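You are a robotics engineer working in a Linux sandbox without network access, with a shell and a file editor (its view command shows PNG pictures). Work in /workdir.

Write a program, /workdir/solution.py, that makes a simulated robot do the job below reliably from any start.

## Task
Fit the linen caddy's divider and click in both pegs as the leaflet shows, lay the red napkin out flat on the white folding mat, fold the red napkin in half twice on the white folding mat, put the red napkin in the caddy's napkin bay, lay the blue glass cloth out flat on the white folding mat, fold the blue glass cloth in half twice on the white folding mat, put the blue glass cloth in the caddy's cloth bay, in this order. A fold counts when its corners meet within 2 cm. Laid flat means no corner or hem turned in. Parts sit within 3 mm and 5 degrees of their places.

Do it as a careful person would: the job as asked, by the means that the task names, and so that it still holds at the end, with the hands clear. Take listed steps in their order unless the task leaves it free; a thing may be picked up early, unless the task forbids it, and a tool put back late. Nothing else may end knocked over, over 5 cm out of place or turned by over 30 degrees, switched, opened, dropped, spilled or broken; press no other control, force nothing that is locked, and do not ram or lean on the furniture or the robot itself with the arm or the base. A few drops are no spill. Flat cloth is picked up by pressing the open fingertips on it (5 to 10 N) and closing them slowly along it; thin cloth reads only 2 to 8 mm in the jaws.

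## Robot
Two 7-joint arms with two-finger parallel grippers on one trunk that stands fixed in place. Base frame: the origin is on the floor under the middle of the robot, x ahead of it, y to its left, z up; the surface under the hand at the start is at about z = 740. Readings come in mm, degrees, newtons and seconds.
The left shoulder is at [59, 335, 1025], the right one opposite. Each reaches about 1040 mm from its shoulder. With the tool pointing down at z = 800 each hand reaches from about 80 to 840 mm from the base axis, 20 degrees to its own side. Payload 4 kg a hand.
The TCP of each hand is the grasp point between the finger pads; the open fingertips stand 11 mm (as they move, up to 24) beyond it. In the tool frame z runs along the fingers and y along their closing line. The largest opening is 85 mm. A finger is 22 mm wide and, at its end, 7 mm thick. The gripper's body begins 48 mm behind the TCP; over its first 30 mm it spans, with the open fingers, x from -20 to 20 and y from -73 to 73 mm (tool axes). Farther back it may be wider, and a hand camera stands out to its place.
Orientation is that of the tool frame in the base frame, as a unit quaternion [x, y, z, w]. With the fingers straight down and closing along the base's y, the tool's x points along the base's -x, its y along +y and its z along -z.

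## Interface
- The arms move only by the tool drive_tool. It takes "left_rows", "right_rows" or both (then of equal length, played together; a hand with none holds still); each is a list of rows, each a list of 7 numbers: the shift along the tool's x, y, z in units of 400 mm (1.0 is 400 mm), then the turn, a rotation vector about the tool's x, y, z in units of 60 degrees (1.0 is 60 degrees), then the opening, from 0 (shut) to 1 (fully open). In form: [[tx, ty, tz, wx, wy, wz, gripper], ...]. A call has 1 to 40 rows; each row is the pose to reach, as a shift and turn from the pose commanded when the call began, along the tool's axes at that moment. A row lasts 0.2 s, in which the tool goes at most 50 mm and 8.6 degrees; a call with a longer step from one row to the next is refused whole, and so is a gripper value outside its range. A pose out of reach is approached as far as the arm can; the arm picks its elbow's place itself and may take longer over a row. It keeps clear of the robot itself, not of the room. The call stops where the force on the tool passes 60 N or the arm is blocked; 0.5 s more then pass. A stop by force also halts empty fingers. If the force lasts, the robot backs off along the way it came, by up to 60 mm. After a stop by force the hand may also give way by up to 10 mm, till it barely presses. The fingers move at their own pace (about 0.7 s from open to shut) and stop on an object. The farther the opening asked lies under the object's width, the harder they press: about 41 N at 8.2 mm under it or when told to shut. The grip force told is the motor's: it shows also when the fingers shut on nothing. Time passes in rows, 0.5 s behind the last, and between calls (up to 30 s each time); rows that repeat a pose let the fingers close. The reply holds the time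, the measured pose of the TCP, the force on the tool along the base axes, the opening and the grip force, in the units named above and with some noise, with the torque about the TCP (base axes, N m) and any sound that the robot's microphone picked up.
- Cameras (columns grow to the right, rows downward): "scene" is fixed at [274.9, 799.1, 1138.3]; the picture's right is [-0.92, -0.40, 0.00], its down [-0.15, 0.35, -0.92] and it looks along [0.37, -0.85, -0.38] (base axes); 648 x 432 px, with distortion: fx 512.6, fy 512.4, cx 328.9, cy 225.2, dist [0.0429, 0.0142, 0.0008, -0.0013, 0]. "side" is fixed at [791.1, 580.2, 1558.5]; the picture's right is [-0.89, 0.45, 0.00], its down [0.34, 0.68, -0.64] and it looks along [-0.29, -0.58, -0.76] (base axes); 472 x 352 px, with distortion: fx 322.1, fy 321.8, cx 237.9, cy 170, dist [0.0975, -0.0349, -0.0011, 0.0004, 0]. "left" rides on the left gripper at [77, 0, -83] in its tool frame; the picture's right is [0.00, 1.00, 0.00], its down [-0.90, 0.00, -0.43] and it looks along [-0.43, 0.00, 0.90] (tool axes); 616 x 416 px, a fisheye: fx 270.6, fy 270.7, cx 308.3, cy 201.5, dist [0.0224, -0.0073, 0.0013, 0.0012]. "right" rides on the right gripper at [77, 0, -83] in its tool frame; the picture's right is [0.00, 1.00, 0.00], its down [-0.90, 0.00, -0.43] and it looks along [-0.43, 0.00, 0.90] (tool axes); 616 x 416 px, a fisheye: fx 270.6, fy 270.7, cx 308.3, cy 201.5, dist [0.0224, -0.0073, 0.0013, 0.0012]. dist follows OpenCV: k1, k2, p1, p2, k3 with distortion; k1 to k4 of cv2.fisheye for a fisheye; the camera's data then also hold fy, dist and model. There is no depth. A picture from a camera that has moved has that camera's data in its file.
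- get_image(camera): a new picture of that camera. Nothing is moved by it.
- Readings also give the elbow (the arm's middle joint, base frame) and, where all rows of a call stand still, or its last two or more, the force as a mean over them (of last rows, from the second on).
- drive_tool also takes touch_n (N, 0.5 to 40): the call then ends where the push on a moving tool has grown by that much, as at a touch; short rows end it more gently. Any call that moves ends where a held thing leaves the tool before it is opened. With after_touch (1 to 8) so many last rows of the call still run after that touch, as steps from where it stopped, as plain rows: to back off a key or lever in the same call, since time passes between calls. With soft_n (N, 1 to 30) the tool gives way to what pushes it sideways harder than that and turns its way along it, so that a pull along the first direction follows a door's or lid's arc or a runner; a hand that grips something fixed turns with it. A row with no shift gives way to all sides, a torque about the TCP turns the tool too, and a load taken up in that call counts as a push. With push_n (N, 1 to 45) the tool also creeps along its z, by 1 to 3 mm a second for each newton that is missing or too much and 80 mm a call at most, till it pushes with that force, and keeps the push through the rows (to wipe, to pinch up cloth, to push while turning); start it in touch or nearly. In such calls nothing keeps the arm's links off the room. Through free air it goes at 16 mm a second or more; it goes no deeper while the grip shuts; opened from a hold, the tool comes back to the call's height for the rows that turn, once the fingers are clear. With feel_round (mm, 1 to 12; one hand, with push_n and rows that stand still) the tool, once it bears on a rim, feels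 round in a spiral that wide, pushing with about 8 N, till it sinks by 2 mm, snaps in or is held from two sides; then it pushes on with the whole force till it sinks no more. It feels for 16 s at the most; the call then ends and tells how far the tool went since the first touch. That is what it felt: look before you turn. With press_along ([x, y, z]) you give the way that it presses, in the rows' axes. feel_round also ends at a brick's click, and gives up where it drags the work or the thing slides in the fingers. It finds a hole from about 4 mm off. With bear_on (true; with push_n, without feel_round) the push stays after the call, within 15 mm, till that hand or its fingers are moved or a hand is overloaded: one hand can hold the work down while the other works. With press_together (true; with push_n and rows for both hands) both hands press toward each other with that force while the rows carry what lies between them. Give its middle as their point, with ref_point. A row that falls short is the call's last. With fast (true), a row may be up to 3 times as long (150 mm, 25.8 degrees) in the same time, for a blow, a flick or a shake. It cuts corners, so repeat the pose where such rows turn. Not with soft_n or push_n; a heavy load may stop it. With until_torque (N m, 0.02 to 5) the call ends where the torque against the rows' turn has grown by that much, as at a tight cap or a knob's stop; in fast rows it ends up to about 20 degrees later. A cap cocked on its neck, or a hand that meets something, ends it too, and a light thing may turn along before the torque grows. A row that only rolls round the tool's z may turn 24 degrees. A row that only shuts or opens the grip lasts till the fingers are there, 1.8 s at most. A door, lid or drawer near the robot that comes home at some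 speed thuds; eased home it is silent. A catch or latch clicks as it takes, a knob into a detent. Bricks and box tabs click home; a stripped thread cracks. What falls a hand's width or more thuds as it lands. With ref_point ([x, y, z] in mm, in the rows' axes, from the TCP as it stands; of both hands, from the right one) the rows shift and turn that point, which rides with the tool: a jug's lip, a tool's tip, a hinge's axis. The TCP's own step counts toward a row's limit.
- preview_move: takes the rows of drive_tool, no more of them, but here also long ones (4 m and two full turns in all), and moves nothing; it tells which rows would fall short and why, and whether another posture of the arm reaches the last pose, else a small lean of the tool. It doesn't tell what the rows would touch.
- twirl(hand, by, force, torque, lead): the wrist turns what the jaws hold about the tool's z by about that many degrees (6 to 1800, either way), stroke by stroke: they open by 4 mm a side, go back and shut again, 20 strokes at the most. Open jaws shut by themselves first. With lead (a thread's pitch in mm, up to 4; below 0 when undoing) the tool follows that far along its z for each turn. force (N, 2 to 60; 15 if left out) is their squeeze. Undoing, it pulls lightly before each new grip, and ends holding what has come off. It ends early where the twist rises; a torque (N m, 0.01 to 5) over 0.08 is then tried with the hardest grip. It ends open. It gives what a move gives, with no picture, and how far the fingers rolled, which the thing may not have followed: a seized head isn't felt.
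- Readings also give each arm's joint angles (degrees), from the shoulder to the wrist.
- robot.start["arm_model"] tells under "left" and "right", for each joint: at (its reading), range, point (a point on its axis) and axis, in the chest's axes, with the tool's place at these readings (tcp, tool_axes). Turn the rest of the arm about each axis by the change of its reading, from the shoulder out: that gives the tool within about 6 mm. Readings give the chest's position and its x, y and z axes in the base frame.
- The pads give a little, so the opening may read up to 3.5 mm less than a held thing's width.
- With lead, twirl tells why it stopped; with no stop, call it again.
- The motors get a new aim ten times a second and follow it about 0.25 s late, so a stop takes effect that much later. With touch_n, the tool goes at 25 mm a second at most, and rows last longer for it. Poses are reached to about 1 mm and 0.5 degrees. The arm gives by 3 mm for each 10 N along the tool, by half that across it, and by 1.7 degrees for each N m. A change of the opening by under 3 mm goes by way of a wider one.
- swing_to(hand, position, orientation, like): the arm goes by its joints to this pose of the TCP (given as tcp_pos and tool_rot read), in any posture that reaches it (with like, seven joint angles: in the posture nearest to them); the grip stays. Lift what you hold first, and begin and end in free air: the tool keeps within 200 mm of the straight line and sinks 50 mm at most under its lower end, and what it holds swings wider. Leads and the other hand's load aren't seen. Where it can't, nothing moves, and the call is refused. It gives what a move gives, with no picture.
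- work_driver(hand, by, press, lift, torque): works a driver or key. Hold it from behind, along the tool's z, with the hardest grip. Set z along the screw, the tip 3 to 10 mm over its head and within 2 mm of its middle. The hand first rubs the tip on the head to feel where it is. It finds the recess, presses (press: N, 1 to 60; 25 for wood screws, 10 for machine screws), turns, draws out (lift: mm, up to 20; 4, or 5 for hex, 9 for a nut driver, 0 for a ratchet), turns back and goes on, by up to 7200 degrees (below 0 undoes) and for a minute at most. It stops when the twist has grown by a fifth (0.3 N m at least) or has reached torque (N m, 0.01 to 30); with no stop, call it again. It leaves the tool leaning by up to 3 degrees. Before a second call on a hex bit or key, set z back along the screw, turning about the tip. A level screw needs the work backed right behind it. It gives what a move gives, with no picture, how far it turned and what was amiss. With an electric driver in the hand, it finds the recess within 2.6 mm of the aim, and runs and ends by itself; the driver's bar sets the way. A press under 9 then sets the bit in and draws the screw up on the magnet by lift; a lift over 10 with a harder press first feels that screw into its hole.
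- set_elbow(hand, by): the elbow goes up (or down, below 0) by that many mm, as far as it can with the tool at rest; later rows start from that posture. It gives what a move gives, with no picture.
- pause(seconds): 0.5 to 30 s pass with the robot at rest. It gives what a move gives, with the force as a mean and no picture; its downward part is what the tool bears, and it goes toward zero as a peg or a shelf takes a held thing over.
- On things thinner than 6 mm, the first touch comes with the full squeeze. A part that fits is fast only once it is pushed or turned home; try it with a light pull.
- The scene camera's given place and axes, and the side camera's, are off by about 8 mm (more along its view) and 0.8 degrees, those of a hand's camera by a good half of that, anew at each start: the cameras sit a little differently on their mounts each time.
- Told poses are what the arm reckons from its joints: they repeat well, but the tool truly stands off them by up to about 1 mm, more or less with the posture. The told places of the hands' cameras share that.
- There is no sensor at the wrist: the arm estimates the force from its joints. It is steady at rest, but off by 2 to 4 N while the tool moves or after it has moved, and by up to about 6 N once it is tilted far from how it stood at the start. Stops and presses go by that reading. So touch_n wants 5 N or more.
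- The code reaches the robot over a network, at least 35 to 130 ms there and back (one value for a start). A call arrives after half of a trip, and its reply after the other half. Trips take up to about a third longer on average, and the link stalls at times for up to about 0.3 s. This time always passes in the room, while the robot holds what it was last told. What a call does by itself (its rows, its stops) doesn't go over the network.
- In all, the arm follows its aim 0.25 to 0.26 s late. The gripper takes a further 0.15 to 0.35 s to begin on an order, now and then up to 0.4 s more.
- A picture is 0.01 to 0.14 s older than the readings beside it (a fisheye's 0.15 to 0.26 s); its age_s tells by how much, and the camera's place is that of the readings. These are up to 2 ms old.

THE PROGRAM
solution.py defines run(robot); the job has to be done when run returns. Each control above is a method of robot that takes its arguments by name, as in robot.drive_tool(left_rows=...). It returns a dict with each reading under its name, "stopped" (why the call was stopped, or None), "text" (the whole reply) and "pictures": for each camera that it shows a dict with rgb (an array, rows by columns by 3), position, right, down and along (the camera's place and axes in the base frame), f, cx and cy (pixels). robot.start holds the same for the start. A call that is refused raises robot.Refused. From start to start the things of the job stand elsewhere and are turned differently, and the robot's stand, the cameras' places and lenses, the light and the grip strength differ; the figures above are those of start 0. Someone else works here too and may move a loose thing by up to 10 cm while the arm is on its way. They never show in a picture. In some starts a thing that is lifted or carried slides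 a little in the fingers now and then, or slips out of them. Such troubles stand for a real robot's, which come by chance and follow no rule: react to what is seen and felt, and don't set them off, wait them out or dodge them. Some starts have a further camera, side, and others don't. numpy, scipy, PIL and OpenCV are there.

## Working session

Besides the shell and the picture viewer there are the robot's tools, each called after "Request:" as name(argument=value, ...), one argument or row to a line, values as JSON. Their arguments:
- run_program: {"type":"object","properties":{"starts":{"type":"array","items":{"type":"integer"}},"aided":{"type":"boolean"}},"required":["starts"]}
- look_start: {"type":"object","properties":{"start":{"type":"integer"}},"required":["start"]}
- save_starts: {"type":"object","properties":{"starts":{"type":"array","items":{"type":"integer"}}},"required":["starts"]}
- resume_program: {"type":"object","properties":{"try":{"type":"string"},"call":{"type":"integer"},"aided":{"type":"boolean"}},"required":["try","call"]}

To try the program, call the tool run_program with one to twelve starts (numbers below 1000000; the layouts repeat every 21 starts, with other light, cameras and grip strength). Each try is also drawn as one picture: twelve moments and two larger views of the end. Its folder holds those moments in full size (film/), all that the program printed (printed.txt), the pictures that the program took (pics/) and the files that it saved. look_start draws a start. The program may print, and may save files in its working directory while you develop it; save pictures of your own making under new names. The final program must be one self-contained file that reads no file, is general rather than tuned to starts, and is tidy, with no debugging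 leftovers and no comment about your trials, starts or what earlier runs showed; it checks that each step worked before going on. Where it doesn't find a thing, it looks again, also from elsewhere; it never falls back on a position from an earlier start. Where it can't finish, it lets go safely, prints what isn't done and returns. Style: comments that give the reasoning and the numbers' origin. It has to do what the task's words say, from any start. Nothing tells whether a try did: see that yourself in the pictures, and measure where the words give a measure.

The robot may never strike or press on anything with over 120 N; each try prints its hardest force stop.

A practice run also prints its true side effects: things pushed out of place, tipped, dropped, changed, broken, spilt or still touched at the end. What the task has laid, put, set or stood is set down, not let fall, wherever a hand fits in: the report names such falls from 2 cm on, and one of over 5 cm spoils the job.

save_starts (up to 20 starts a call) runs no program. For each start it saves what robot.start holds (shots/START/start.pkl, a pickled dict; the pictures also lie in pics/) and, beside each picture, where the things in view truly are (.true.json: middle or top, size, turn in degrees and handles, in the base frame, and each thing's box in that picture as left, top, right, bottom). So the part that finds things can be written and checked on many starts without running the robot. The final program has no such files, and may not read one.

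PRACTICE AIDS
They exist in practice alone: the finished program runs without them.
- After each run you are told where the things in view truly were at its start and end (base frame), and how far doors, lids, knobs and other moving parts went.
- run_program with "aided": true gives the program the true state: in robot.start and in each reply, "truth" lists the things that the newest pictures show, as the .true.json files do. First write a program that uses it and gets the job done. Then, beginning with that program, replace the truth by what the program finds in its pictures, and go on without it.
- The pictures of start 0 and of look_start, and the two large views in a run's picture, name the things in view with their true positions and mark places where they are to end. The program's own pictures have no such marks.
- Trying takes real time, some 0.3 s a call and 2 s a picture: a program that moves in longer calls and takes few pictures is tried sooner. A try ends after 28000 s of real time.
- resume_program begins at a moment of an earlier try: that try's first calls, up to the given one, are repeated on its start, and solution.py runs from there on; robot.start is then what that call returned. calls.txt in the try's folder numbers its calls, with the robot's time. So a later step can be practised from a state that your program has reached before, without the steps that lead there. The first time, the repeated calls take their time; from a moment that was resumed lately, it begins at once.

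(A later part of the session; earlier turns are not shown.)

```bash
cd /workdir; cat src/10_geometry.py src/20_motion.py
```

```text
import collections
import itertools

import numpy as np
import cv2
from scipy import ndimage, optimize
from scipy.spatial.transform import Rotation

HANDS = ('left', 'right')
UP = np.array([0.0, 0.0, 1.0])


# ---------------------------------------------------------------- geometry

def unit(v):
    v = np.asarray(v, float)
    return v / (np.linalg.norm(v, axis=-1, keepdims=True) + 1e-12)


def heading(degrees):
    """Level unit vector; 0 is straight ahead, 90 is the robot's left."""
    return np.array([np.cos(np.radians(degrees)), np.sin(np.radians(degrees)), 0.0])


def bearing(v):
    return float(np.degrees(np.arctan2(v[1], v[0])))


def wrap(degrees, period=360.0):
    return (degrees + period / 2) % period - period / 2


def at(point, z):
    return np.array([point[0], point[1], z], float)


def grid(*values):
    return np.stack(np.meshgrid(*values, indexing='ij'), -1).reshape(-1, len(values)).astype(float)


def length(v):
    return np.linalg.norm(v, axis=-1)


def angle(a, b):
    return np.degrees(np.arccos(np.clip((unit(a) * unit(b)).sum(-1), -1, 1)))


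def turn(axis, degrees):
    cross, radians = np.cross(np.eye(3), unit(axis)), np.radians(degrees)[..., None, None]
    return np.eye(3) + np.sin(radians) * cross + (1 - np.cos(radians)) * (cross @ cross)


def tool(yaw, lean=0.0):
    """Tool axes with the fingers down and the camera on the side `yaw`.

    `lean` swings the fingertips toward that side. It turns about the closing line, so both
    fingertips stay at one height."""
    return turn(UP, yaw) @ turn([0, 1, 0], -lean) @ np.diag([1.0, -1.0, -1.0])


def leaning(yaw, lean):
    """Like tool(), with the fingertips swung along a level vector whose length is in degrees."""
    return Rotation.from_rotvec(np.radians(np.cross(lean, UP))).as_matrix() @ tool(yaw)


def yaw_and_lean(axes):
    """The inverse of leaning()."""
    level = at(axes[:, 2], 0)
    lean = unit(level) * np.degrees(np.arctan2(np.linalg.norm(level), -axes[2, 2]))
    return bearing(Rotation.from_rotvec(np.radians(np.cross(UP, lean))).apply(axes[:, 0])), lean


def project(cam, points):
    """Pixels at which a camera shows points of the base frame."""
    d = np.asarray(points, float) - cam['position']
    x, y, z = d @ cam['right'], d @ cam['down'], d @ cam['along']
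    k = cam['dist']
    if cam['model'] == 'fisheye':
        r = np.hypot(x, y) + 1e-9
        t = np.arctan2(r, z)
        t2 = t * t
        s = t * (1 + t2 * (k[0] + t2 * (k[1] + t2 * (k[2] + t2 * k[3])))) / r
        u, v = x * s, y * s
    else:
        z = np.maximum(z, 1e-3)
        x, y = np.clip(x / z, -2, 2), np.clip(y / z, -2, 2)
        r2 = x * x + y * y
        s = 1 + r2 * (k[0] + r2 * (k[1] + r2 * k[4]))
        u = x * s + 2 * k[2] * x * y + k[3] * (r2 + 2 * x * x)
        v = y * s + k[2] * (r2 + 2 * y * y) + 2 * k[3] * x * y
    return np.stack([cam['f'] * u + cam['cx'], cam['fy'] * v + cam['cy']], -1)


def rays(cam, pixels):
    """Unit directions in the base frame along which pixels look."""
    pixels = np.asarray(pixels, float)
    flat = pixels.reshape(-1, 2)
    x, y = (flat[:, 0] - cam['cx']) / cam['f'], (flat[:, 1] - cam['cy']) / cam['fy']
    k = cam['dist']
    if cam['model'] == 'fisheye':
        r = np.hypot(x, y) + 1e-12
        t = r
        for _ in range(6):
            t2 = t * t
            t = r / (1 + t2 * (k[0] + t2 * (k[1] + t2 * (k[2] + t2 * k[3]))))
        d = np.stack([np.sin(t) * x / r, np.sin(t) * y / r, np.cos(t)], -1)
    else:
        q = cv2.undistortPoints(np.stack([x, y], -1)[:, None], np.eye(3), np.array(k, float))[:, 0]
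        d = unit(np.c_[q, np.ones(len(q))])
    return (d @ np.array([cam['right'], cam['down'], cam['along']])).reshape(*pixels.shape[:-1], 3)


def on_level(cam, pixels, z):
    """Where pixels meet the level plane at height z."""
    d = rays(cam, pixels)
    return cam['position'] + d * ((z - cam['position'][2]) / np.minimum(d[..., 2], -1e-3))[..., None]


# ---------------------------------------------------------------- arms

TIP = 23.5  # the fingertips' distance beyond the TCP at openings up to 40 mm
CAMERA = np.array([77.0, 0.0, -83.0])  # a hand camera's place in its tool frame


def finger_reach(opening):
    """The same at any opening: each finger swings on a 57 mm link, which leaves 11 mm when wide open."""
    return TIP - 56.7 + np.sqrt(57 ** 2 - (opening / 2 - 6) ** 2)


class Setback(Exception):
    """A step went wrong; the hands let go, and it is tried again from a new look."""


class Unreached(Setback):
    """An arm can't go the way that was asked."""


def clearance(place, axes, opening, obstacles):
    """The least distance from the hand to obstacles, given as (one end, other end, radius, top)."""
    gap = opening / 2
    sections = [(11, gap, TIP), (11, gap + 7, TIP), (11, gap + 8, 10), (12, gap + 9, 2), (12, gap + 10, -5), (16, gap + 18, -12),
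                (18, gap + 22, -20), (19, gap + 27, -33), (20, gap + 32, -48), (20, 0, -48), (38, 45, -78), (38, 0, -78)]
    points = np.array([(a * x, b * y, z) for x, y, z in sections for a in (-1, 1) for b in (-1, 1)]
                      + [CAMERA + (x, y, z) for x in (-14, 14) for y in (-20, 20) for z in (-14, 14)])
    points = points @ np.swapaxes(axes, -1, -2) + place[..., None, :]
    least = np.full(place.shape[:-1], np.inf)
    for one, other, radius, top in obstacles:
        line, offsets = (other - one)[:2], (points - one)[..., :2]
        share = np.clip(offsets @ line / (line @ line + 1e-9), 0, 1)
        beside = length(offsets - share[..., None] * line) - radius
        least = np.minimum(least, np.maximum(beside, points[..., 2] - top).min(-1))
    return least


class ArmModel:
    """The joint chain of robot.start['arm_model'], used to judge reach and to name postures."""

    def __init__(self, model, chest, chest_axes):
        axes = np.array(chest_axes, float).T
        self.points = np.array(model['point']) @ axes.T + chest
        self.axes = unit(np.array(model['axis']) @ axes.T)
        self.rest = np.array(model['at'], float)
        self.limits = np.array(model['range'], float)
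        self.tcp = axes @ model['tcp'] + chest
        self.tool = axes @ np.array(model['tool_axes']).T
        self.shoulder = at(self.points[0], self.points[1][2])
        self.upper = np.linalg.norm(self.points[3] - self.points[1])
        self.fore = np.linalg.norm(self.points[5] - self.points[3])
        self.hand = np.linalg.norm(self.tcp - self.points[5])

    def forward(self, angles):
        """Tool place, tool axes and Jacobian (mm and radians) at these joint angles."""
        rot, shift, points, axes = np.eye(3), np.zeros(3), [], []
        steps = Rotation.from_rotvec(self.axes * np.radians(angles - self.rest)[:, None]).as_matrix()
        for point, axis, step in zip(self.points, self.axes, steps):
            points.append(rot @ point + shift)
            axes.append(rot @ axis)
            shift = shift + rot @ (point - step @ point)
            rot = rot @ step
        tcp = rot @ self.tcp + shift
        return tcp, rot @ self.tool, np.r_[np.cross(axes, tcp - np.array(points)).T, np.array(axes).T]

    def posture(self, place, axes):
        """Elbow-up joint angles for a pose: the posture with the most room to every joint limit."""
        way = bearing(place - self.hand * axes[:, 2] - self.shoulder)
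        angles = np.array([way * self.axes[0][2], 40.0, 0.0, 80.0, 0.0, 50.0, 0.0])
        weight = np.array([1, 1, 1, 300, 300, 300.0])
        for _ in range(60):
            tcp, rot, jacobian = self.forward(angles)
            miss = np.r_[place - tcp, Rotation.from_matrix(axes @ rot.T).as_rotvec()] * weight
            if np.linalg.norm(miss) < 0.5:
                break
            jacobian = jacobian * weight[:, None]
            jacobian[:, 2] = 0  # the upper arm doesn't roll, which keeps the elbow on top
            step = np.degrees(jacobian.T @ np.linalg.solve(jacobian @ jacobian.T + 400 * np.eye(6), miss))
            angles = np.clip(angles + step * min(1, 25 / np.abs(step).max()), *self.limits.T)
        return angles

    def elbow(self, wrist):
        """Where the elbow is when it stays on top."""
        span, line = length(wrist - self.shoulder)[..., None], unit(wrist - self.shoulder)
        along = np.clip((self.upper ** 2 - self.fore ** 2 + span ** 2) / (2 * span), -self.upper, self.upper)
        return self.shoulder + along * line + np.sqrt(self.upper ** 2 - along ** 2) * unit(UP - line[..., 2:] * line)

    def wrist(self, place, axes):
        """The wrist's place and the angles of its three joints, the first of them without its sign."""
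        wrist = place - self.hand * axes[..., 2]
        forearm = wrist - self.elbow(wrist)
        hinge = np.cross(axes[..., 2], forearm)
        return (wrist, angle(hinge, np.cross(wrist - self.shoulder, UP)), angle(forearm, axes[..., 2]),
                np.degrees(np.arctan2((hinge * axes[..., 0]).sum(-1), (hinge * axes[..., 1]).sum(-1))))

    def slack(self, place, axes):
        """How comfortably poses are reached, in mm (a degree counts as 3 mm); below 0 they aren't."""
        wrist, twist, bend, roll = self.wrist(place, axes)
        span, trunk = length(wrist - self.shoulder), np.hypot(wrist[..., 0], np.maximum(wrist[..., 2] - self.shoulder[2], 0))
        ahead = ((self.elbow(wrist) - self.shoulder) * unit((wrist - self.shoulder) * [1, 1, 0])).sum(-1)
        # The elbow's limit of 145 degrees leaves a span of 245 mm, an upright upper arm and a straight
        # wrist are singular, and the two roll joints end at 175 degrees.
        return np.minimum.reduce([self.upper + self.fore - 10 - span, span - 265, trunk - 200, ahead - 50, 3 * (112 - bend),
                                  3 * (bend - 20), 3 * (160 - np.abs(roll)), 3 * (120 - twist)])

    def balls(self, place, axes):
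        """The arm at a pose as balls (x, y, z, radius): fingers, knuckles, camera, hand and links."""
        hand = np.array([(0, 20, 10, 14), (0, -20, 10, 14), (0, 32, -35, 22), (0, -32, -35, 22), (*CAMERA, 25)]
                        + [(0, 0, -z, 45) for z in range(100, 311, 70)], float)
        hand[:, :3] = hand[:, :3] @ axes.T + place
        elbow = self.elbow(hand[-1, :3])
        links = np.r_[np.linspace(hand[-1, :3], elbow, 6), np.linspace(elbow, self.shoulder, 7)]
        return np.r_[hand, np.insert(links, 3, 48, axis=1)]

    def outward(self, place):
        return unit(at(np.asarray(place) - self.shoulder, 0))

    def unwound(self, yaw, place):
        """A yaw as the last joint has to reach it: its dead zone is with the camera toward the shoulder."""
        way = bearing(self.outward(place))
        return way + wrap(yaw - way)

    def eased(self, points, axes, ahead=0.0):
        """These axes, leaned as little as it takes to bring the spot `ahead` of the TCP to all of the points."""
        leans = np.arange(-48, 49, 4.0)
        turned = turn(np.cross(self.outward(points[-1]), UP), leans) @ axes
        slack = np.min([self.slack(point - ahead * turned[..., 2], turned) for point in points], 0)
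        return turned[np.argmax(np.minimum(slack, 5) - 0.2 * np.abs(leans))]

    def easy(self, point, yaw, ahead=0.0, liked=0.0):
        """The pose nearest to upright that brings the spot `ahead` of the TCP to a point with room to spare."""
        def pose(lean):
            axes = leaning(yaw, lean * self.outward(point))
            return point - ahead * axes[:, 2], axes
        return pose(max(np.arange(-45, 66, 3.0), key=lambda a: min(self.slack(*pose(a)), 25) - 0.1 * abs(a - liked)))


class Robot:
    """The robot's controls in terms of poses in the base frame; openings are in mm."""

    FULL = 85.0

    def __init__(self, robot):
        self.api = robot
        self.state = dict(robot.start)
        chest = np.array(self.state['chest position'], float)
        self.arm = {h: ArmModel(self.state['arm_model'][h], chest, self.state['chest axes']) for h in HANDS}
        self.asked = {h: min(self.FULL, self.opening(h)) for h in HANDS}
        self.empty = {h: 0.0 for h in HANDS}  # what the jaws read when shut on nothing

    def place(self, hand):
        return np.array(self.state[hand + '_tcp_pos'], float)

    def axes(self, hand):
        return Rotation.from_quat(self.state[hand + '_tool_rot']).as_matrix()

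    def opening(self, hand):
        return float(self.state[hand + '_opening'])

    def force(self, hand):
        return np.array(self.state[hand + '_contact_force'], float)

    def tips(self, hand):
        return self.place(hand) + TIP * self.axes(hand)[:, 2]

    def holding(self, hand, least=0.45):
        """Cloth that is about to slide out adds 0.7 mm to what empty jaws read, a whole layer 1.5 mm."""
        return self.asked[hand] == 0 and self.opening(hand) > self.empty[hand] + least

    def gap(self, left, right):
        """The room between the two arms at these poses."""
        a, b = self.arm['left'].balls(*left[:2]), self.arm['right'].balls(*right[:2])
        return (length(a[:, None, :3] - b[:, :3]) - a[:, 3:] - b[:, 3]).min()

    def note(self, reply):
        self.state.update(reply)
        return reply

    def pause(self, seconds):
        return self.note(self.api.pause(seconds=seconds))

    def raise_elbows(self, hands):
        """Turns of the tool swing the elbow out, and then the wrist runs into its limits. True if one had to rise."""
        sunk = {h: self.arm[h].elbow(self.place(h) - self.arm[h].hand * self.axes(h)[:, 2])[2] - self.state[h + '_elbow'][2] for h in hands}
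        for hand in hands:
            if sunk[hand] > 20:
                t0 = self.state['time_s']  #DEV
                self.note(self.api.set_elbow(hand=hand, by=float(sunk[hand])))
                print('   elbow', hand, round(sunk[hand]), 'dt %.1f' % (self.state['time_s'] - t0), np.round(self.state[hand + '_joint angles']).astype(int).tolist())  #DEV
        return max(sunk.values()) > 20

    def picture(self, camera):
        return self.note(self.api.get_image(camera=camera))['pictures'][camera]

    def rows(self, paths):
        """drive_tool's rows for lists of (place, axes, opening), for one hand or both together."""
        rows = {}
        for hand, path in paths.items():
            place, axes = self.place(hand), self.axes(hand)
            rows[hand + '_rows'] = [[*(axes.T @ (p - place) / 400).tolist(),
                                     *(np.degrees(Rotation.from_matrix(axes.T @ r).as_rotvec()) / 60).tolist(),
                                     float(np.clip((width or 0) / self.FULL, 0, 1))] for p, r, width in path]
        return rows

    def reaches(self, paths):
        """Whether the robot itself finds that these poses can be passed in turn."""
        reply = self.api.preview_move(**self.rows(paths))
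        if 'every row is in reach' not in reply['text']: print('  PREVIEW', reply['text'][:260].replace('\n', ' | '))  #DEV
        return 'every row is in reach' in reply['text']

    def drive(self, paths, **options):
        reply = self.note(self.api.drive_tool(**self.rows(paths), **options))
        self.asked.update({hand: path[-1][2] for hand, path in paths.items()})
        reply['short'] = any('out of reach' in key for key in reply)
        if reply['short']: print('SHORT', [(k, v) for k, v in reply.items() if 'out of reach' in k], {h[0]: np.round(reply[h + '_joint angles']).astype(int).tolist() for h in paths})  #DEV
        return reply

    @staticmethod
    def between(start, goal, count, arm=None):
        """Rows from one pose to the next. The yaw goes the short way, or as the last joint of `arm` allows."""
        (yaw0, lean0), (yaw1, lean1) = yaw_and_lean(start[1]), yaw_and_lean(goal[1])
        if arm is None or abs(wrap(yaw1 - yaw0)) < 30:
            yaw1 = yaw0 + wrap(yaw1 - yaw0)
        else:
            yaw0, yaw1 = arm.unwound(yaw0, start[0]), arm.unwound(yaw1, goal[0])
        return [(start[0] + (goal[0] - start[0]) * s, leaning(yaw0 + (yaw1 - yaw0) * s, lean0 + (lean1 - lean0) * s),
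                 goal[2]) for s in np.arange(1, count + 1) / count]

    @staticmethod
    def longest_row(start, rows, step):
        """The longest of these rows as a share of what a row may be (8.6 degrees, less a margin)."""
        return max(max(np.linalg.norm(b[0] - a[0]) / step, np.degrees(Rotation.from_matrix(a[1].T @ b[1]).magnitude()) / 8.2)
                   for a, b in zip([start] + rows, rows))

    def go(self, ways, step=45.0, rest=0, **options):
        """Move through waypoints (place, axes, opening) on straight lines; None keeps a value.

        Two hands pass their waypoints together. `rest` rows stand still at the end."""
        now = {h: self.pose(h) for h in ways}
        legs = []
        for leg in zip(*ways.values()):
            now = {h: tuple(old if new is None else new for old, new in zip(now[h], point))
                   for h, point in zip(ways, leg)}
            legs.append(now)
        raised = False
        while True:
            now = first = {h: self.pose(h) for h in ways}
            rows = []
            for index, goals in enumerate(legs):
                count = 1
                while True:
                    part = {h: self.between(now[h], goals[h], count) for h in ways}
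                    excess = max(self.longest_row(now[h], part[h], step) for h in ways)
                    if excess <= 1:
                        break
                    count = int(np.ceil(count * excess))
                rows += [(index, {h: part[h][k] for h in ways}) for k in range(count)]
                now = goals
            rows += rows[-1:] * rest
            # A call has 40 rows at most, and a turn vector is unique only below 180 degrees.
            count = next((k for k, (_, row) in enumerate(rows[:40]) if any(
                Rotation.from_matrix(first[h][1].T @ row[h][1]).magnitude() > np.radians(170) for h in ways)), 40)
            held = [h for h in HANDS if self.holding(h)]
            reply = self.drive({h: [row[h] for _, row in rows[:count]] for h in ways}, **options)
            if 'left the tool' in (reply['stopped'] or ''):
                # Cloth that only brushed the fingers ends a call too, so it is the jaws that tell.
                self.pause(0.7)
                if any(self.asked[h] == 0 and not self.holding(h) for h in held):
                    raise Setback('it slid from the fingers')
                print('  (left the tool, going on)')  #DEV
            elif reply['stopped'] and 'touch_n' not in options:
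                raise Setback(reply['stopped'])
            elif reply['short'] and any(length(self.place(h) - legs[-1][h][0]) > 6 for h in ways):
                if raised or not self.raise_elbows(ways):
                    raise Unreached('a pose is out of reach')
                raised = True
            elif count >= len(rows) or reply['stopped'] or reply['short']:
                return reply
            reached = min(range(len(rows[:count])), key=lambda k: sum(
                length(rows[k][1][h][0] - self.place(h)) + 100 * np.linalg.norm(rows[k][1][h][1] - self.axes(h)) for h in ways))
            legs = legs[rows[min(reached + 1, len(rows) - 1)][0]:]

    def move(self, hand, place=None, axes=None, opening=None, **options):
        place = None if place is None else np.asarray(place, float)
        return self.go({hand: [(place, axes, opening)]}, **options)

    def pose(self, hand):
        return self.place(hand), self.axes(hand), self.asked[hand]

    def route(self, hand, goal, level):
        """Waypoints up to a level, across and down to a goal, leaned as little as the arm's reach demands."""
        arm, start = self.arm[hand], self.pose(hand)
        goal = tuple(old if new is None else new for old, new in zip(start, goal))
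        first, last = ((at(place, max(place[2], level)), axes, opening) for place, axes, opening in (start, goal))
        return [(place, arm.eased([place], axes), opening)
                for place, axes, opening in [first] + self.between(first, last, 5, arm)] + [goal]

    def travel(self, goals, rest=0, level=880.0):
        """Take hands to poses (place, axes, opening) over the top of everything on the table."""
        routes = {h: self.route(h, goal, level) for h, goal in goals.items()}
        orders = [[tuple(routes)]] + [[HANDS[:1], HANDS[1:]], [HANDS[1:], HANDS[:1]]] * (len(routes) == 2)

        def room(order):
            now, least = {h: self.pose(h) for h in HANDS}, 35
            for hands, k in itertools.product(order, range(7)):
                now.update({h: routes[h][k] for h in hands})
                least = min(least, self.gap(now['left'], now['right']))
            return least

        try:
            if any(self.wound(h) for h in routes):
                raise Unreached('an arm is wound up')
            for hands in max(orders, key=room):
                self.go({h: routes[h] for h in hands}, rest=rest)
            return
        except Setback as trouble:
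            print('travel:', trouble)  #DEV
            if not isinstance(trouble, Unreached):
                raise
        # The straight way leads past a joint's end or the other arm, so each arm goes by its joints.
        for hand, route in routes.items():
            if self.place(hand)[2] < level:
                self.drive({hand: [(self.place(hand) + rise * UP, *self.pose(hand)[1:]) for rise in (40, 80, 120)]})
        for hand, route in routes.items():
            if not self.swing(hand, at(route[-2][0], max(route[-2][0][2], level + 60)), route[-2][1]):
                raise Setback('the %s arm finds no way' % hand)
        self.go({h: route[-1:] for h, route in routes.items()}, rest=rest)

    def wound(self, hand):
        """Whether the shoulder or the wrist has flipped over, which leaves their joints little room."""
        return np.abs(self.state[hand + '_joint angles'])[[0, 2, 4]].max() > 125

    def parked(self, hand):
        """A pose out to the hand's own side, clear of everything that the other arm does."""
        side = 1 if hand == 'left' else -1
        return np.array([470.0, side * 530, 960]), tool(side * 20, 10), None

    def viewing(self, hand, target, height, yaws=None, back=0.0):
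        """A pose whose camera looks at a target from `height`, from as little behind it as the arm allows."""
        arm = self.arm[hand]
        way = bearing(arm.outward(target))
        options = []
        for yaw in way + np.arange(-90, 91, 30) if yaws is None else yaws:
            for behind in back + np.arange(0, 1.1 * height, 20):
                # At a lean of 17 degrees, straight down lies in the middle of the picture's free part.
                axes = tool(yaw, 17 + np.degrees(np.arctan2(behind, height)))
                place = target + height * UP - behind * heading(yaw) - axes @ CAMERA
                options.append((min(arm.slack(place, axes), 20) - 0.05 * behind - 0.02 * abs(wrap(yaw - way)), place, axes))
        return (*max(options, key=lambda option: option[0])[1:], self.FULL)

    def push(self, hand, force, **options):
        """Push straight down from where the hand is."""
        return self.drive({hand: [self.pose(hand)] * 3}, push_n=force,
                          press_along=(self.axes(hand).T @ -UP).tolist(), **options)

    def swing(self, hand, place, axes):
        """Go by the joints into the elbow-up posture; False if the robot finds no way."""
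        try:
            self.note(self.api.swing_to(hand=hand, position=[float(v) for v in place],
                                        orientation=Rotation.from_matrix(axes).as_quat().tolist(),
                                        like=self.arm[hand].posture(np.asarray(place, float), axes).tolist()))
        except self.api.Refused as e:
            print('swing refused', e)  #DEV
            return False
        return True
```

```bash
cd /workdir; cat src/75_hands.py
```

```text
# ---------------------------------------------------------------- handling cloth

# A point of a hand's course. `tips` are places for the fingertips' lowest point, all with the same
# tool axes. The fingers close along `way`. `pitch` puts the wrist ahead along the way and `roll` to
# the left of it; each degree that reach takes from the pitch costs `firm`.
Station = collections.namedtuple('Station', 'tips way pitch firm opening roll', defaults=(0, 0))
# A pinch: the outer finger lands `outside` an edge and the inner one `width` mm farther `inward`.
# Of that width the outer finger covers `sweep`. It is lower by `drop`, which lets it scrape the mat.
Grip = collections.namedtuple('Grip', 'edge inward width outside sweep drop')

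WIPE = 38.0
LEANS = np.arange(-44, 45, 4.0)


def edge_grip(bench, edge, inward, width, outside=6, drop=2.2):
    """A pinch on the cloth's edge. The wider it is, the better it holds and the more it kinks the cloth.

    The inner finger holds the cloth still and the outer one sweeps, but only as far as the mat's
    edge if it lands beside the mat: it would catch on that step."""
    steps = np.arange(0, width + 1, 2.0)
    ends = edge + (steps[:, None, None] - outside) * inward + np.outer([-11, 11], np.cross(UP, inward))
    inside = (MAT_HALF - np.abs((ends - bench.mat) @ bench.mat_axes)[..., :2]).min(2).max(1)
    catches = inside[0] < 2 and inside.max() > -2
    return Grip(edge, inward, width, outside, steps[np.argmax(inside > -4)] if catches else width, drop)


def anchor(grip):
    """Where the fingers meet."""
    return grip.edge + (grip.sweep - grip.outside) * grip.inward


def pinch_station(bench, grip):
    outer, inner = (grip.edge + (along - grip.outside) * grip.inward for along in (0, grip.width))
    drop = grip.drop + bench.floor(inner) - bench.floor(outer)
    return Station([at((outer + inner) / 2, bench.floor(outer))], grip.inward, -np.degrees(drop / grip.width), 4, grip.width)


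def release_station(tips, way, pitch=15, wipe=WIPE):
    """Pinched cloth stands upright in the jaws; pitched ahead, it falls forward when they open."""
    return Station([tips, tips + wipe * way], way, pitch, 0.6, 16)


def hand_options(bench, hand, course, facing, liked):
    """For each lean about the closing line that the hand may grip with: its cost and the poses along a course.

    `liked` is the lean of a grip that is already made. A pinch that is still to make has to be about
    upright, since a leaning fingertip scrapes the mat with one corner only."""
    arm, every = bench.bot.arm[hand], np.arange(len(LEANS))
    gripping = LEANS if liked is None else np.full(len(LEANS), liked)
    total, chosen, wound = (0.4 * np.abs(gripping) + np.interp(course[0].opening, (40, 50), (0.15, 0.03)) * gripping ** 2) * (liked is None), [], None
    for tips, way, pitch, firm, opening, roll in course:
        # Only in free air may the hand roll otherwise than wished.
        changes, rolls = grid(np.arange(-60, 61, 5) if firm < 1 else [0],
                              roll + np.arange(-45, 46, 15) if firm < 0.3 else [roll]).T
        axes = turn(np.cross(UP, way), pitch + changes) @ tool(bearing(way) + 90 * facing, LEANS[:, None] - facing * rolls)
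        offsets = -TIP * axes[..., 2] + (np.abs(axes[..., 2, :2]) @ [11, opening / 2 + 4])[..., None] * UP
        cost = firm * np.abs(changes) + 0.12 * np.abs(rolls - roll)
        for point in tips:
            cost = cost + np.interp(arm.slack(point + offsets, axes), (-300, 6, 60), (900, 1, 0))
            if point[2] < CADDY_FLOOR + 70:
                cost = cost + 8 * np.maximum(4 - clearance(point + offsets, axes, opening, bench.obstacles()), 0)
        # A change of lean twists the cloth in the jaws, and the last joint can't pass from one of its ends to the other.
        twist = np.abs(LEANS - gripping[:, None])[..., None]
        cost = cost + (1e3 * twist if firm >= 1 else firm * (0.2 * twist + 0.012 * twist ** 2))
        last_joint = arm.wrist(tips[0] + offsets, axes)[3]
        cost = cost + np.interp(np.abs(last_joint), (110, 135, 160), (0, 2, 15))
        if wound is not None:
            cost = cost + np.maximum(np.abs(last_joint - wound[:, None, None]) - 100, 0)
        if not chosen and liked is not None:
            cost = cost + 1e3 * (every[:, None] != every)[..., None]
        best = np.unravel_index(cost.reshape(len(LEANS), -1).argmin(1), last_joint.shape)
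        total, wound = total + cost[(every, *best)], last_joint[best]
        chosen.append([(tips[0] + offset, rot, None) for offset, rot in zip(offsets[best], axes[best])])
    return list(zip(total, zip(*chosen)))


def plan(bench, courses, facings=None, leans=None):
    """The cheapest poses along one or two hands' courses that keep the arms apart, and their cost.

    A facing is 1 for the camera left of the way and -1 for right."""
    options = [sorted((option for facing in ((1, -1) if facings is None else facings[hand])
                       for option in hand_options(bench, hand, course, facing, leans[hand] if leans else None)),
                      key=lambda option: option[0])[:20] for hand, course in courses.items()]
    for choice in sorted(itertools.product(*options), key=lambda choice: sum(cost for cost, _ in choice)):
        poses = {hand: list(option[1]) for hand, option in zip(courses, choice)}
        if len(poses) == 1 or all(bench.bot.gap(*pair) > 28 for pair in zip(poses['left'], poses['right'])):
            return sum(cost for cost, _ in choice), poses
    return np.inf, None


def lean_of(axes):
    return np.degrees(np.arcsin(axes[2, 0]))


def facing_of(axes, way):
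    return 1 if np.cross(way, axes[:, 0])[2] > 0 else -1


def facing_away(grips):
    """Facings that keep two hands' cameras on their outer sides."""
    middle = np.mean([anchor(grip) for grip in grips.values()], 0)
    return {h: (1 if np.cross(grip.inward, anchor(grip) - middle)[2] > 0 else -1,) for h, grip in grips.items()}


def hover(bench, grips, poses):
    """Go above the first poses of the courses, and tell whether the robot finds all of them in reach."""
    bot = bench.bot
    for hand in set(HANDS) - set(grips):
        bench.alone(HANDS[hand == 'left'])
    bot.travel({h: (poses[h][0][0] + 35 * UP, poses[h][0][1], grip.width) for h, grip in grips.items()}, rest=2)
    bot.raise_elbows(grips)
    joints(bench, 'hover')  #DEV
    return bot.reaches(poses)


def first_in_reach(bench, options):
    """Hover for the cheapest of (cost, grips, poses, ...) that the robot can carry out, and return it."""
    for option in sorted(options, key=lambda option: option[0])[:4]:
        if option[0] < 150 and hover(bench, *option[1:3]):
            return option
    raise Setback('the arms would not reach')


def pinch(bench, grips, poses, tries=3):
    """Press the open fingertips down and close them slowly, then lift a little to see that they hold."""
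    bot = bench.bot
    for attempt in range(tries):
        # A miss has pushed the edge in, so the next try is wider on that side.
        widths = {h: min(grip.width + P['wider'] * attempt, bot.FULL) for h, grip in grips.items()}
        sweeps = {h: (2 * grip.sweep / grip.width - 1) * grip.inward for h, grip in grips.items()}
        bot.go({h: [(poses[h][0][0] + 0.4 * (widths[h] - grip.width) * sweeps[h] + rise * UP, poses[h][0][1], widths[h])
                    for rise in (22, 22, 22, 4)[0 if attempt else 2:]] for h, grip in grips.items()}, step=30, rest=1)
        first = dict(widths)  #DEV
        for _ in range(3):
            # A row that only shuts would last till the fingers are there, hence the 0.3 mm to and fro.
            widths = {h: bot.opening(h) for h in grips}
            shares = np.r_[0, 0, np.linspace(0, 1, 3 + int(max(widths.values()) / 5)), 1]
            if not bot.drive({h: [(bot.place(h) + 0.42 * widths[h] * share * sweeps[h] + 0.3 * (k % 2) * grip.inward,
                                   bot.axes(h), widths[h] * (1 - share)) for k, share in enumerate(shares)]
                              for h, grip in grips.items()}, push_n=P['press'])['stopped']:
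                break
        # The first 4 mm only take the push off, which lets the jaws finish closing.
        bot.drive({h: [(bot.place(h) + rise * UP + (rise - 4) / 2 * sweeps[h], bot.axes(h), 0) for rise in (4, 5, 12, 19, 19)] for h in grips})
        print('  pinched', [(h[0], 'W%d' % first[h], 'lean%d' % lean_of(bot.axes(h)), bot.opening(h)) for h in grips], in_jaws(bench, grips))  #DEV
        grips = {h: grip for h, grip in grips.items() if not bot.holding(h, 1.15)}
        if not grips:
            return
    raise Setback('the fingers missed the cloth')


def room_ahead(bench, place, axes, opening, way, wanted):
    """How much of a wanted way a hand can go before it comes within 3 mm of the caddy or the holder."""
    steps = np.arange(0, wanted + 1, 2.0)
    blocked = clearance(place + steps[:, None] * way, axes, opening, bench.obstacles()) < 3
    return steps[max(blocked.argmax() - 1, 0)] if blocked.any() else wanted


def release(bench, ways, wipe=WIPE):
    """Open while moving on, so that the rear finger stays behind the cloth and then strokes it down."""
    bot = bench.bot
    starts = {h: bot.place(h) for h in ways}
    room = {h: room_ahead(bench, starts[h], bot.axes(h), 16, way, wipe) for h, way in ways.items()}
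    bot.drive({h: [(starts[h] + min(ahead, room[h]) * way, bot.axes(h), 16) for ahead in (0, 1, 3, 5, 6, 6)] for h, way in ways.items()})
    bot.go({h: [(starts[h] + room[h] * way + rise * UP, None, None) for rise in (0, 30)] for h, way in ways.items()}, step=12)


def smoothing_station(bench, pin, outward):
    return Station([at(pin + along * outward, bench.floor(pin) + 1.5) for along in (4, 35)], outward, -P['iron'], 4, 70)


def smooth(bench, pins):
    """Hold the cloth down with one finger and sweep the other one outward over it, by opening the jaws.

    That turns down what stands up, opens what is turned in on top and draws out ridges, all without
    shifting the cloth. `pins` lists (where the holding finger goes, the way outward); two hands
    work at a time where they can."""
    bot, pins = bench.bot, list(pins)

    def pose(hand, opening, rise):
        station, axes = stations[hand], poses[hand][0][1]
        across = axes[:, 1] * np.sign(axes[:, 1] @ station.way)
        return (station.tips[0] + (opening / 2 - 4) * across - finger_reach(opening) * axes[:, 2]
                + (11 * abs(axes[2, 0]) + rise) * UP, axes)

    while pins:
        options = []
        for shares in [{h: 0} for h in HANDS] + [dict(zip(HANDS, pair)) for k in range(1, len(pins)) for pair in ((0, k), (k, 0))]:
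            if len(shares) == 1 or (pins[shares['left']][0] - pins[shares['right']][0])[1] > 120:
                stations = {h: smoothing_station(bench, *pins[k]) for h, k in shares.items()}
                cost, poses = plan(bench, {h: [station] for h, station in stations.items()})
                options.append((cost - 12 * len(shares), shares, stations, poses))
        cost, shares, stations, poses = min(options, key=lambda option: option[0])
        pins = [pin for k, pin in enumerate(pins) if k not in shares.values()]
        if cost > 60:
            print('  smooth skipped', round(cost))  #DEV
            continue
        bot.travel({h: (*pose(h, 8, 30), 8) if h in shares else bot.parked(h) for h in HANDS}, level=830)
        bot.go({h: [(*pose(h, 8, 4), 8)] for h in shares}, step=25, rest=1)
        # The fingers begin a row later than the arm, so they are told a row earlier.
        openings = np.r_[8, 8, 8, np.linspace(8, 70, 13), 70, 70]
        bot.drive({h: [(*pose(h, before, 4 - 0.3 * (k % 2)), opening) for k, (before, opening) in enumerate(zip(openings, openings[1:]))]
                   for h in shares}, push_n=P['ironF'])
        print('  smoothed', round(cost), [(h[0], 'lean%d' % lean_of(bot.axes(h)), 'z%.1f' % (bot.place(h) - pose(h, 70, 0)[0])[2], bot.opening(h), bot.force(h).round().tolist()) for h in shares], bot.state['stopped'] or '')  #DEV
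        bot.go({h: [(bot.place(h) + 30 * UP, None, None)] for h in shares}, step=25)


def drag(bench, hand):
    """Let the cloth hang from one hand and lay it out toward the right, so that a corner trails on the mat."""
    bot = bench.bot
    start, end = bench.on_mat(10, 135), bench.on_mat(P['drag_x'], -215)
    way = unit(end - start)
    # The longest hang is the diagonal, 420 mm.
    course = [Station([start + (end - start) * share + rise * UP], way, 10, 0.1)
              for share, rise in ((0, 420), (0.05, 330), (0.45, 150), (0.86, 45))]
    poses = plan(bench, {hand: course + [release_station(end + 6 * UP, way, 25)]}, leans={hand: 0})[1][hand]
    bot.travel({hand: poses[0]}, rest=2, level=1020)
    bot.raise_elbows([hand])
    bot.go({hand: poses[1:]}, step=35)
    head = bot.tips(hand)
    release(bench, {hand: way})
    return head, way


def put_down(bench):
    """After a setback: lay down whatever cloth is still held, and lift the hands clear."""
    bot = bench.bot
    high = [h for h in HANDS if bot.holding(h) and bot.tips(h)[2] > CADDY_RIM + 30]
    try:
        if len(high) == 2:
            # The plain way for two hands: ahead and down as far as they get, without turning.
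            shift = bench.on_mat(110, -20, MAT_TOP + 25) - (bot.tips('left') + bot.tips('right')) / 2
            bot.drive({h: bot.between(bot.pose(h), (bot.place(h) + shift, bot.axes(h), 0), 16) for h in HANDS})
            high = [h for h in HANDS if bot.tips(h)[2] > CADDY_RIM + 30][-1:]
        free = [h for h in HANDS if h not in high]
        bot.go({h: [(None, None, max(bot.asked[h], 25))] for h in free}, rest=3)
        bot.travel({h: bot.parked(h) for h in free})
        for hand in high:
            drag(bench, hand)
    except Setback as trouble:
        print('  put_down:', trouble)  #DEV
        for hand in HANDS:
            if bot.holding(hand):
                place, axes, _ = bot.pose(hand)
                level = CADDY_RIM + 60 if clearance(at(place, MAT_TOP + 45), axes, 30, bench.obstacles()) < 5 else MAT_TOP + 45
                bot.drive({hand: bot.between(bot.pose(hand), (at(place, level), axes, 0), 14)})
            bot.drive({hand: [(bot.place(hand) + rise * UP, bot.axes(hand), 40) for rise in (0, 0, 0, 30, 60)]})
```

```bash
cd /workdir; cat src/80_cloth.py
```

```text
# ---------------------------------------------------------------- laying flat

SIDE = {'left': 1, 'right': -1}


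def lifting_course(bench, grips, hand):
    """From two pinches straight up, then round and over until the cloth hangs across the mat."""
    tips = {h: anchor(grip) - 4 * grip.inward for h, grip in grips.items()}
    line, middle, grip = tips['left'] - tips['right'], (tips['left'] + tips['right']) / 2, grips[hand]
    swing, square = wrap(bearing(bench.mat_axes[:, 1]) - bearing(line)), unit(np.cross(line, UP))
    # The closing line turns the short way until it is square to the line between the hands.
    ahead, first = 1 if square @ grip.inward > 0 else -1, pinch_station(bench, grip)
    return [first._replace(way=ahead * first.way, pitch=ahead * first.pitch),
            Station([at(tips[hand], MAT_TOP + 90)], ahead * grip.inward, 0, 0.19)] + [
        Station([at(middle + moved * (bench.mat - middle) + SIDE[hand] * turn(UP, swung * swing) @ line / 2, MAT_TOP + rise)],
                turn(UP, swung * swing) @ square, 0, 0.1, 0, 28 * SIDE[hand])
        for moved, swung, rise in ((0.3, 0, 200), (0.7, 0.2, 290), (1, 0.6, 320), (1, 1, 320))]


def laying_course(bench, hand, span, hang, ahead, aside, beyond):
    """Lay the hanging cloth down away from the robot, dragging it, until the hands are `ahead` of the mat's middle.

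    With `beyond` its hem is first let down past the table's edge, 197 mm before the mat's middle.
    Drawn up over that edge and over the mat's, the trailing tips can't get under the cloth."""
    x, side = bench.mat_axes[:, 0], SIDE[hand]
    if beyond:
        path = (-185, hang + 32), (-222, hang + 15), (-222, hang - 50), (-150, hang - 70), (ahead - 160, 140), (ahead - 85, 60)
    else:
        path = (ahead - hang - 40, hang + 30), (ahead - hang - 22, hang - 5), (ahead - hang + 45, hang - 50), (ahead - 110, 100)
    y = aside + side * span / 2
    # A corner is let go along its diagonal and well pitched, else its tip keeps standing up.
    return [Station([bench.on_mat(along, y, MAT_TOP + rise)], x, 12, 0.1, 0, 28 * side) for along, rise in path] + [
        Station([bench.on_mat(ahead - 45, y, MAT_TOP + 30)], turn(UP, 30 * side) @ x, 20, 0.2),
        release_station(bench.on_mat(ahead, y, MAT_TOP + 4), turn(UP, 45 * side) @ x, 20, wipe=10)]


def turns_over(grips):
    """Whether the side that is now on top will lie underneath."""
    line = grips['left'].edge - grips['right'].edge
    return sum(np.cross(grip.inward, line)[2] for grip in grips.values()) > 0


def pair_plans(bench, grips):
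    """The ways to share two grips between the hands, as (cost, grips, poses)."""
    for one, other in (grips, grips[::-1]):
        line, taken = one.edge - other.edge, {'left': one, 'right': other}
        # The arms don't cross: the left hand is the left one, or at the cloth's left side the far one.
        if unit(line) @ bench.mat_axes[:, 1] > (-0.4 if unit(line) @ bench.mat_axes[:, 0] > 0 else 0.35):
            cost, poses = plan(bench, {h: lifting_course(bench, taken, h) + laying_course(
                bench, h, min(length(line) + 10, 285), 280, 135, 0, False) for h in HANDS})
            yield cost, taken, poses


def stretch(bench, longest):
    """Move the hands apart until the cloth between them is taut. Returns their span."""
    bot, across, zero = bench.bot, bench.mat_axes[:, 1], None
    while True:
        span = length(bot.tips('left') - bot.tips('right')) + 10
        bot.go({h: [(bot.place(h) + SIDE[h] * 5 * across, None, None)] for h in HANDS})
        pull = (bot.force('right') - bot.force('left')) @ across / 2
        # The force reading shifts by a few newtons whenever the arms start to move, so the first step sets its zero.
        zero = pull if zero is None else zero
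        print(' %.0f:%.1f' % (span, pull - zero), end='')  #DEV
        if not all(bot.holding(h) for h in HANDS):
            raise Setback('the cloth slid from the fingers')
        if pull - zero > 3 or span > longest:
            return span - 1.2 * (pull - zero) - 2


def spread(bench, grips, poses, size, odds):
    """Lift the cloth by two pinches, pull it taut between them and lay it out on the mat."""
    bot, x = bench.bot, bench.mat_axes[:, 0]
    pinch(bench, grips, poses)
    # A clean tip reads 2.4 mm at the most and takes 6 mm from the span; a kinked one takes more.
    held = sum(np.interp(bot.opening(h), (2.2, 3), (6, 16)) for h in HANDS)
    odds = {h: odds[h] if bot.opening(h) < 4.5 else min(odds[h], 0.5) for h in HANDS}
    bot.go({h: poses[h][1:6] for h in HANDS}, step=45, rest=1)
    bot.raise_elbows(HANDS)
    span = stretch(bench, length(size))
    cloth_probe(bench, 'hanging span %.0f' % span)  #DEV
    misses = np.abs(span + held - size)
    # The left hand stays 145 mm from the mat's middle at most, which leaves room beside the caddy.
    if misses.min() < 28:
        hang = size[1 - misses.argmin()] - held / 2
        ahead, aside = (hang - held / 2) / 2, min(0, 145 - (span + held) / 2)
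    elif span > size.max():
        hang, ahead, aside = 230, 90, 135 - span / 2
    else:
        # The hem below the likelier corner comes to lie near the mat's middle.
        hang, ahead, aside = size.max(), 130, min((odds['right'] - odds['left']) * span / 3, 115 - span / 2)
    for beyond in (True, False)[int(misses.min() >= 28 or not P['beyond']):]:
        courses = {h: laying_course(bench, h, span, hang, ahead, aside, beyond) for h in HANDS}
        cost, poses = plan(bench, courses, {h: (facing_of(bot.axes(h), x),) for h in HANDS}, {h: 0 for h in HANDS})
        print('  lay: held %.0f' % held, misses, 'beyond', beyond, 'cost %.0f' % cost, 'flip', turns_over(grips))  #DEV
        if cost < 300 and bot.reaches(poses):
            break
    else:
        raise Setback('the arms would not reach')
    bot.go({h: poses[h][:1 + beyond] for h in HANDS}, step=35, rest=3)
    bot.go({h: poses[h][1 + beyond:] for h in HANDS}, step=30)
    heads = [(bot.tips(h), 0.95 if misses.min() < 12 else odds[h]) for h in HANDS]
    cloth_probe(bench, 'down ' + in_jaws(bench, HANDS))  #DEV
    release(bench, {h: course[-1].way for h, course in courses.items()}, wipe=10)
    return heads, x


def corner_odds(outline, trail):
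    """The outline's vertices with the chance that each is a corner of the cloth.

    A crease meets a hem at 90 degrees or more, so a sharper vertex is a corner unless a pinch made
    it. What trails last behind the hands hung lowest, and that is always a corner."""
    vertices, odds = outline.vertices(), []
    for vertex in vertices:
        chance = np.interp(vertex.angle, (95, 115, 150), (0.8, 0.3, 0.05))
        if trail is not None:
            heads, way = trail
            if vertex.point @ way < (outline.rim @ way).min() + 12:
                chance = max(chance, np.interp(vertex.angle, (110, 150), (0.95, 0.5)))
            for head, was in heads:
                if length((vertex.point - head)[:2]) < 45:
                    chance = was * np.interp(vertex.angle, (115, 150), (1, 0.5))
        odds.append(chance)
    return vertices, odds


def promising_pairs(outline, size, trail):
    """Pairs of vertices for the two hands, as (promise, vertices, their odds of being corners)."""
    pairs = []
    for (a, p), (b, q) in itertools.combinations(zip(*corner_odds(outline, trail)), 2):
        apart = length(a.point - b.point)
        if apart < 105:
            continue
        match = np.interp(min(np.abs(apart + 4 - size)), (14, 35), (1, 0))
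        straight = min(outline.waviness(a.index, b.index), outline.waviness(b.index, a.index)) < 16
        # Two neighbouring corners end the search. A corner and a point of its hem bring a neighbour to light.
        neighbours = 0 if apart > size.max() + 20 else 0.35 + 0.4 * match + 0.25 * match * straight
        ending = max(p * q, 0.5 * match * max(p, q)) * neighbours
        opening = max(p, q) * (0.2 + 0.2 * straight + 0.1 * min(apart / 200, 1)) * (apart < size.max() + 20)
        # Taking the same two points again would change little.
        again = trail is not None and all(any(length((v.point - head)[:2]) < 50 for head, _ in trail[0]) for v in (a, b))
        pairs.append(((ending + (1 - ending) * opening) * (0.25 if again else 1), (a, b), (p, q)))
    return pairs


def vertex_grip(bench, vertex, chance, veer):
    """A fold springs out of the narrow pinch that suits a corner."""
    width = np.interp(chance, (0.5, 0.8, 0.9), (52, 42, P['tipW']))
    return edge_grip(bench, vertex.point, turn(UP, veer) @ vertex.inward, width, 9, width * np.radians(3))


def drag_by_an_edge(bench, outline, trail, missed):
    """Drag the cloth over the mat by its likeliest corner."""
    options = []
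    for vertex, chance in zip(*corner_odds(outline, trail)):
        for hand, veer in itertools.product(HANDS, (0, -30, 30)):
            grip = vertex_grip(bench, vertex, chance, veer)
            cost, poses = plan(bench, {hand: [pinch_station(bench, grip)]})
            cost += 0.1 * abs(veer) + 25 * (hand == 'left') + 40 * (1 - chance)
            options.append((cost + 30 * sum(length(vertex.point - point) < 25 for point in missed), {hand: grip}, poses, chance))
    _, grips, poses, chance = first_in_reach(bench, options)
    mark(bench, 'drag', list(grips.values()), [chance])  #DEV
    missed += [grip.edge for grip in grips.values()]
    pinch(bench, grips, poses)
    head, way = drag(bench, *grips)
    return [(head, chance)], way


def sides(outline, corners):
    """Like promising_pairs(), for a cloth that lies nearly flat."""
    vertices = []
    for corner in corners:
        inward = unit(corners.mean(0) - corner)
        near = outline.rim[length(np.cross(outline.rim - corner, inward)) < 11]
        vertices.append(Vertex(0, corner + ((near - corner) @ inward).min() * inward, inward, 90))
    return [(0.9, (vertices[k - 1], vertices[k]), (0.95, 0.95)) for k in range(4)]


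def spread_once(bench, outline, size, pairs, trail, missed):
    """The most promising move that the arms can make. Returns where the hands let go, and their way.

    `missed` lists the points where a move has failed since the cloth last changed."""
    best = -np.inf, None
    pairs = [(promise * 0.6 ** sum(length(v.point - point) < 25 for v in pair for point in missed), pair, odds)
             for promise, pair, odds in pairs if length((outline.middle - bench.mat)[:2]) < 200]
    for promise, pair, odds in sorted(pairs, key=lambda pair: -pair[0])[:6]:
        for veers in [(0, 0)] + list(itertools.product((25, -25), repeat=2)):
            if promise - 0.1 * any(veers) <= max(best[0], 0.12):
                break
            grips = [vertex_grip(bench, *choice) for choice in zip(pair, odds, veers)]
            for cost, taken, poses in pair_plans(bench, grips):
                # A pinch turns a tip under. Only if the cloth is turned over does it come to the top, to be smoothed out.
                merit = promise * (1 if turns_over(taken) else 1 - 0.4 * promise ** 2) - 0.1 * any(veers) - max(cost - 45, 0) / 200
                if cost < 130 and merit > best[0]:
                    best = merit, (taken, poses, size, dict(zip(HANDS, odds if taken['left'] is grips[0] else odds[::-1])))
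                    best_cost = cost  #DEV
    if best[1] is None:
        return drag_by_an_edge(bench, outline, trail, missed)
    mark(bench, 'pair %.2f cost %.0f' % (best[0], best_cost), list(best[1][0].values()), list(best[1][3].values()))  #DEV
    missed += [grip.edge for grip in best[1][0].values()]
    if not hover(bench, *best[1][:2]):
        raise Setback('the arms would not reach')
    return spread(bench, *best[1])


def flatness(outline, size):
    """None unless the cloth lies open; else its corners, how far short of each it ends, and whether its hems lie well."""
    if outline.area < 0.85 * size.prod():
        return None
    corners, gaps = outline.corners()
    ends = [outline.nearest(corner) for corner in corners]
    waves = max(outline.waviness(ends[k - 1], ends[k]) for k in range(4))
    sides = length(corners - np.roll(corners, 1, 0))
    short = min((np.tile(wanted, 2) - sides for wanted in (size, size[::-1])), key=lambda short: np.abs(short).sum()).max()
    print('  flat? gaps', gaps, 'waves %.0f short %.0f area %.2f' % (waves, short, outline.area / size.prod()))  #DEV
    if gaps.max() > 45 or waves > 35 or short > 45:
        return None
    # A hem that is turned in takes 20 mm or more from the outline, and a blunt corner some of that too.
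    return corners, gaps, max(waves - 4, short) < 16 + max(gaps.max() - 10, 0) and outline.area > 0.955 * size.prod()


def lay_flat(bench, colour, around):
    """Returns the flat cloth's outline."""
    size, trail, missed, smoothed = CLOTH_SIDES[colour], None, [], 0
    for _ in range(ROUNDS):
        outline = see_cloth(bench, colour, around)
        around = outline.middle
        corners, gaps, even = flatness(outline, size) or (None, None, False)
        defects(bench, corners, gaps)  #DEV
        # A tip that stands upright falls 9 mm short of its corner, one that is turned in 12 mm or more.
        if smoothed and even and gaps.max() < 9 and np.all(np.abs((corners - bench.mat) @ bench.mat_axes)[:, :2] < MAT_HALF + 10):
            return outline
        if smoothed and bench.bot.state['time_s'] > P['until'] and corners is not None: return outline  #DEV
        if bench.bot.state['time_s'] > P['until'] + 60: break  #DEV
        try:
            if corners is not None and (smoothed == 0 or smoothed == 1 and gaps.max() > 8):
                outward = unit(corners - corners.mean(0))
                smooth(bench, [(corner - 62 * way, way) for corner, way, gap in zip(corners, outward, gaps) if gap > 8 or not smoothed])
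                smoothed += 1
            else:
                pairs = promising_pairs(outline, size, trail) if corners is None else sides(outline, corners)
                trail = spread_once(bench, outline, size, pairs, trail, missed)
                around, missed, smoothed = bench.mat, [], 0
        except Setback as trouble:
            print('Laying out the %s cloth: %s.' % (colour, trouble))
            if any(bench.bot.tips(h)[2] > CADDY_RIM + 30 and bench.bot.asked[h] == 0 for h in HANDS):
                trail, missed, around = None, [], bench.mat
            put_down(bench)
    raise Setback("the %s cloth won't lie flat" % colour)
```

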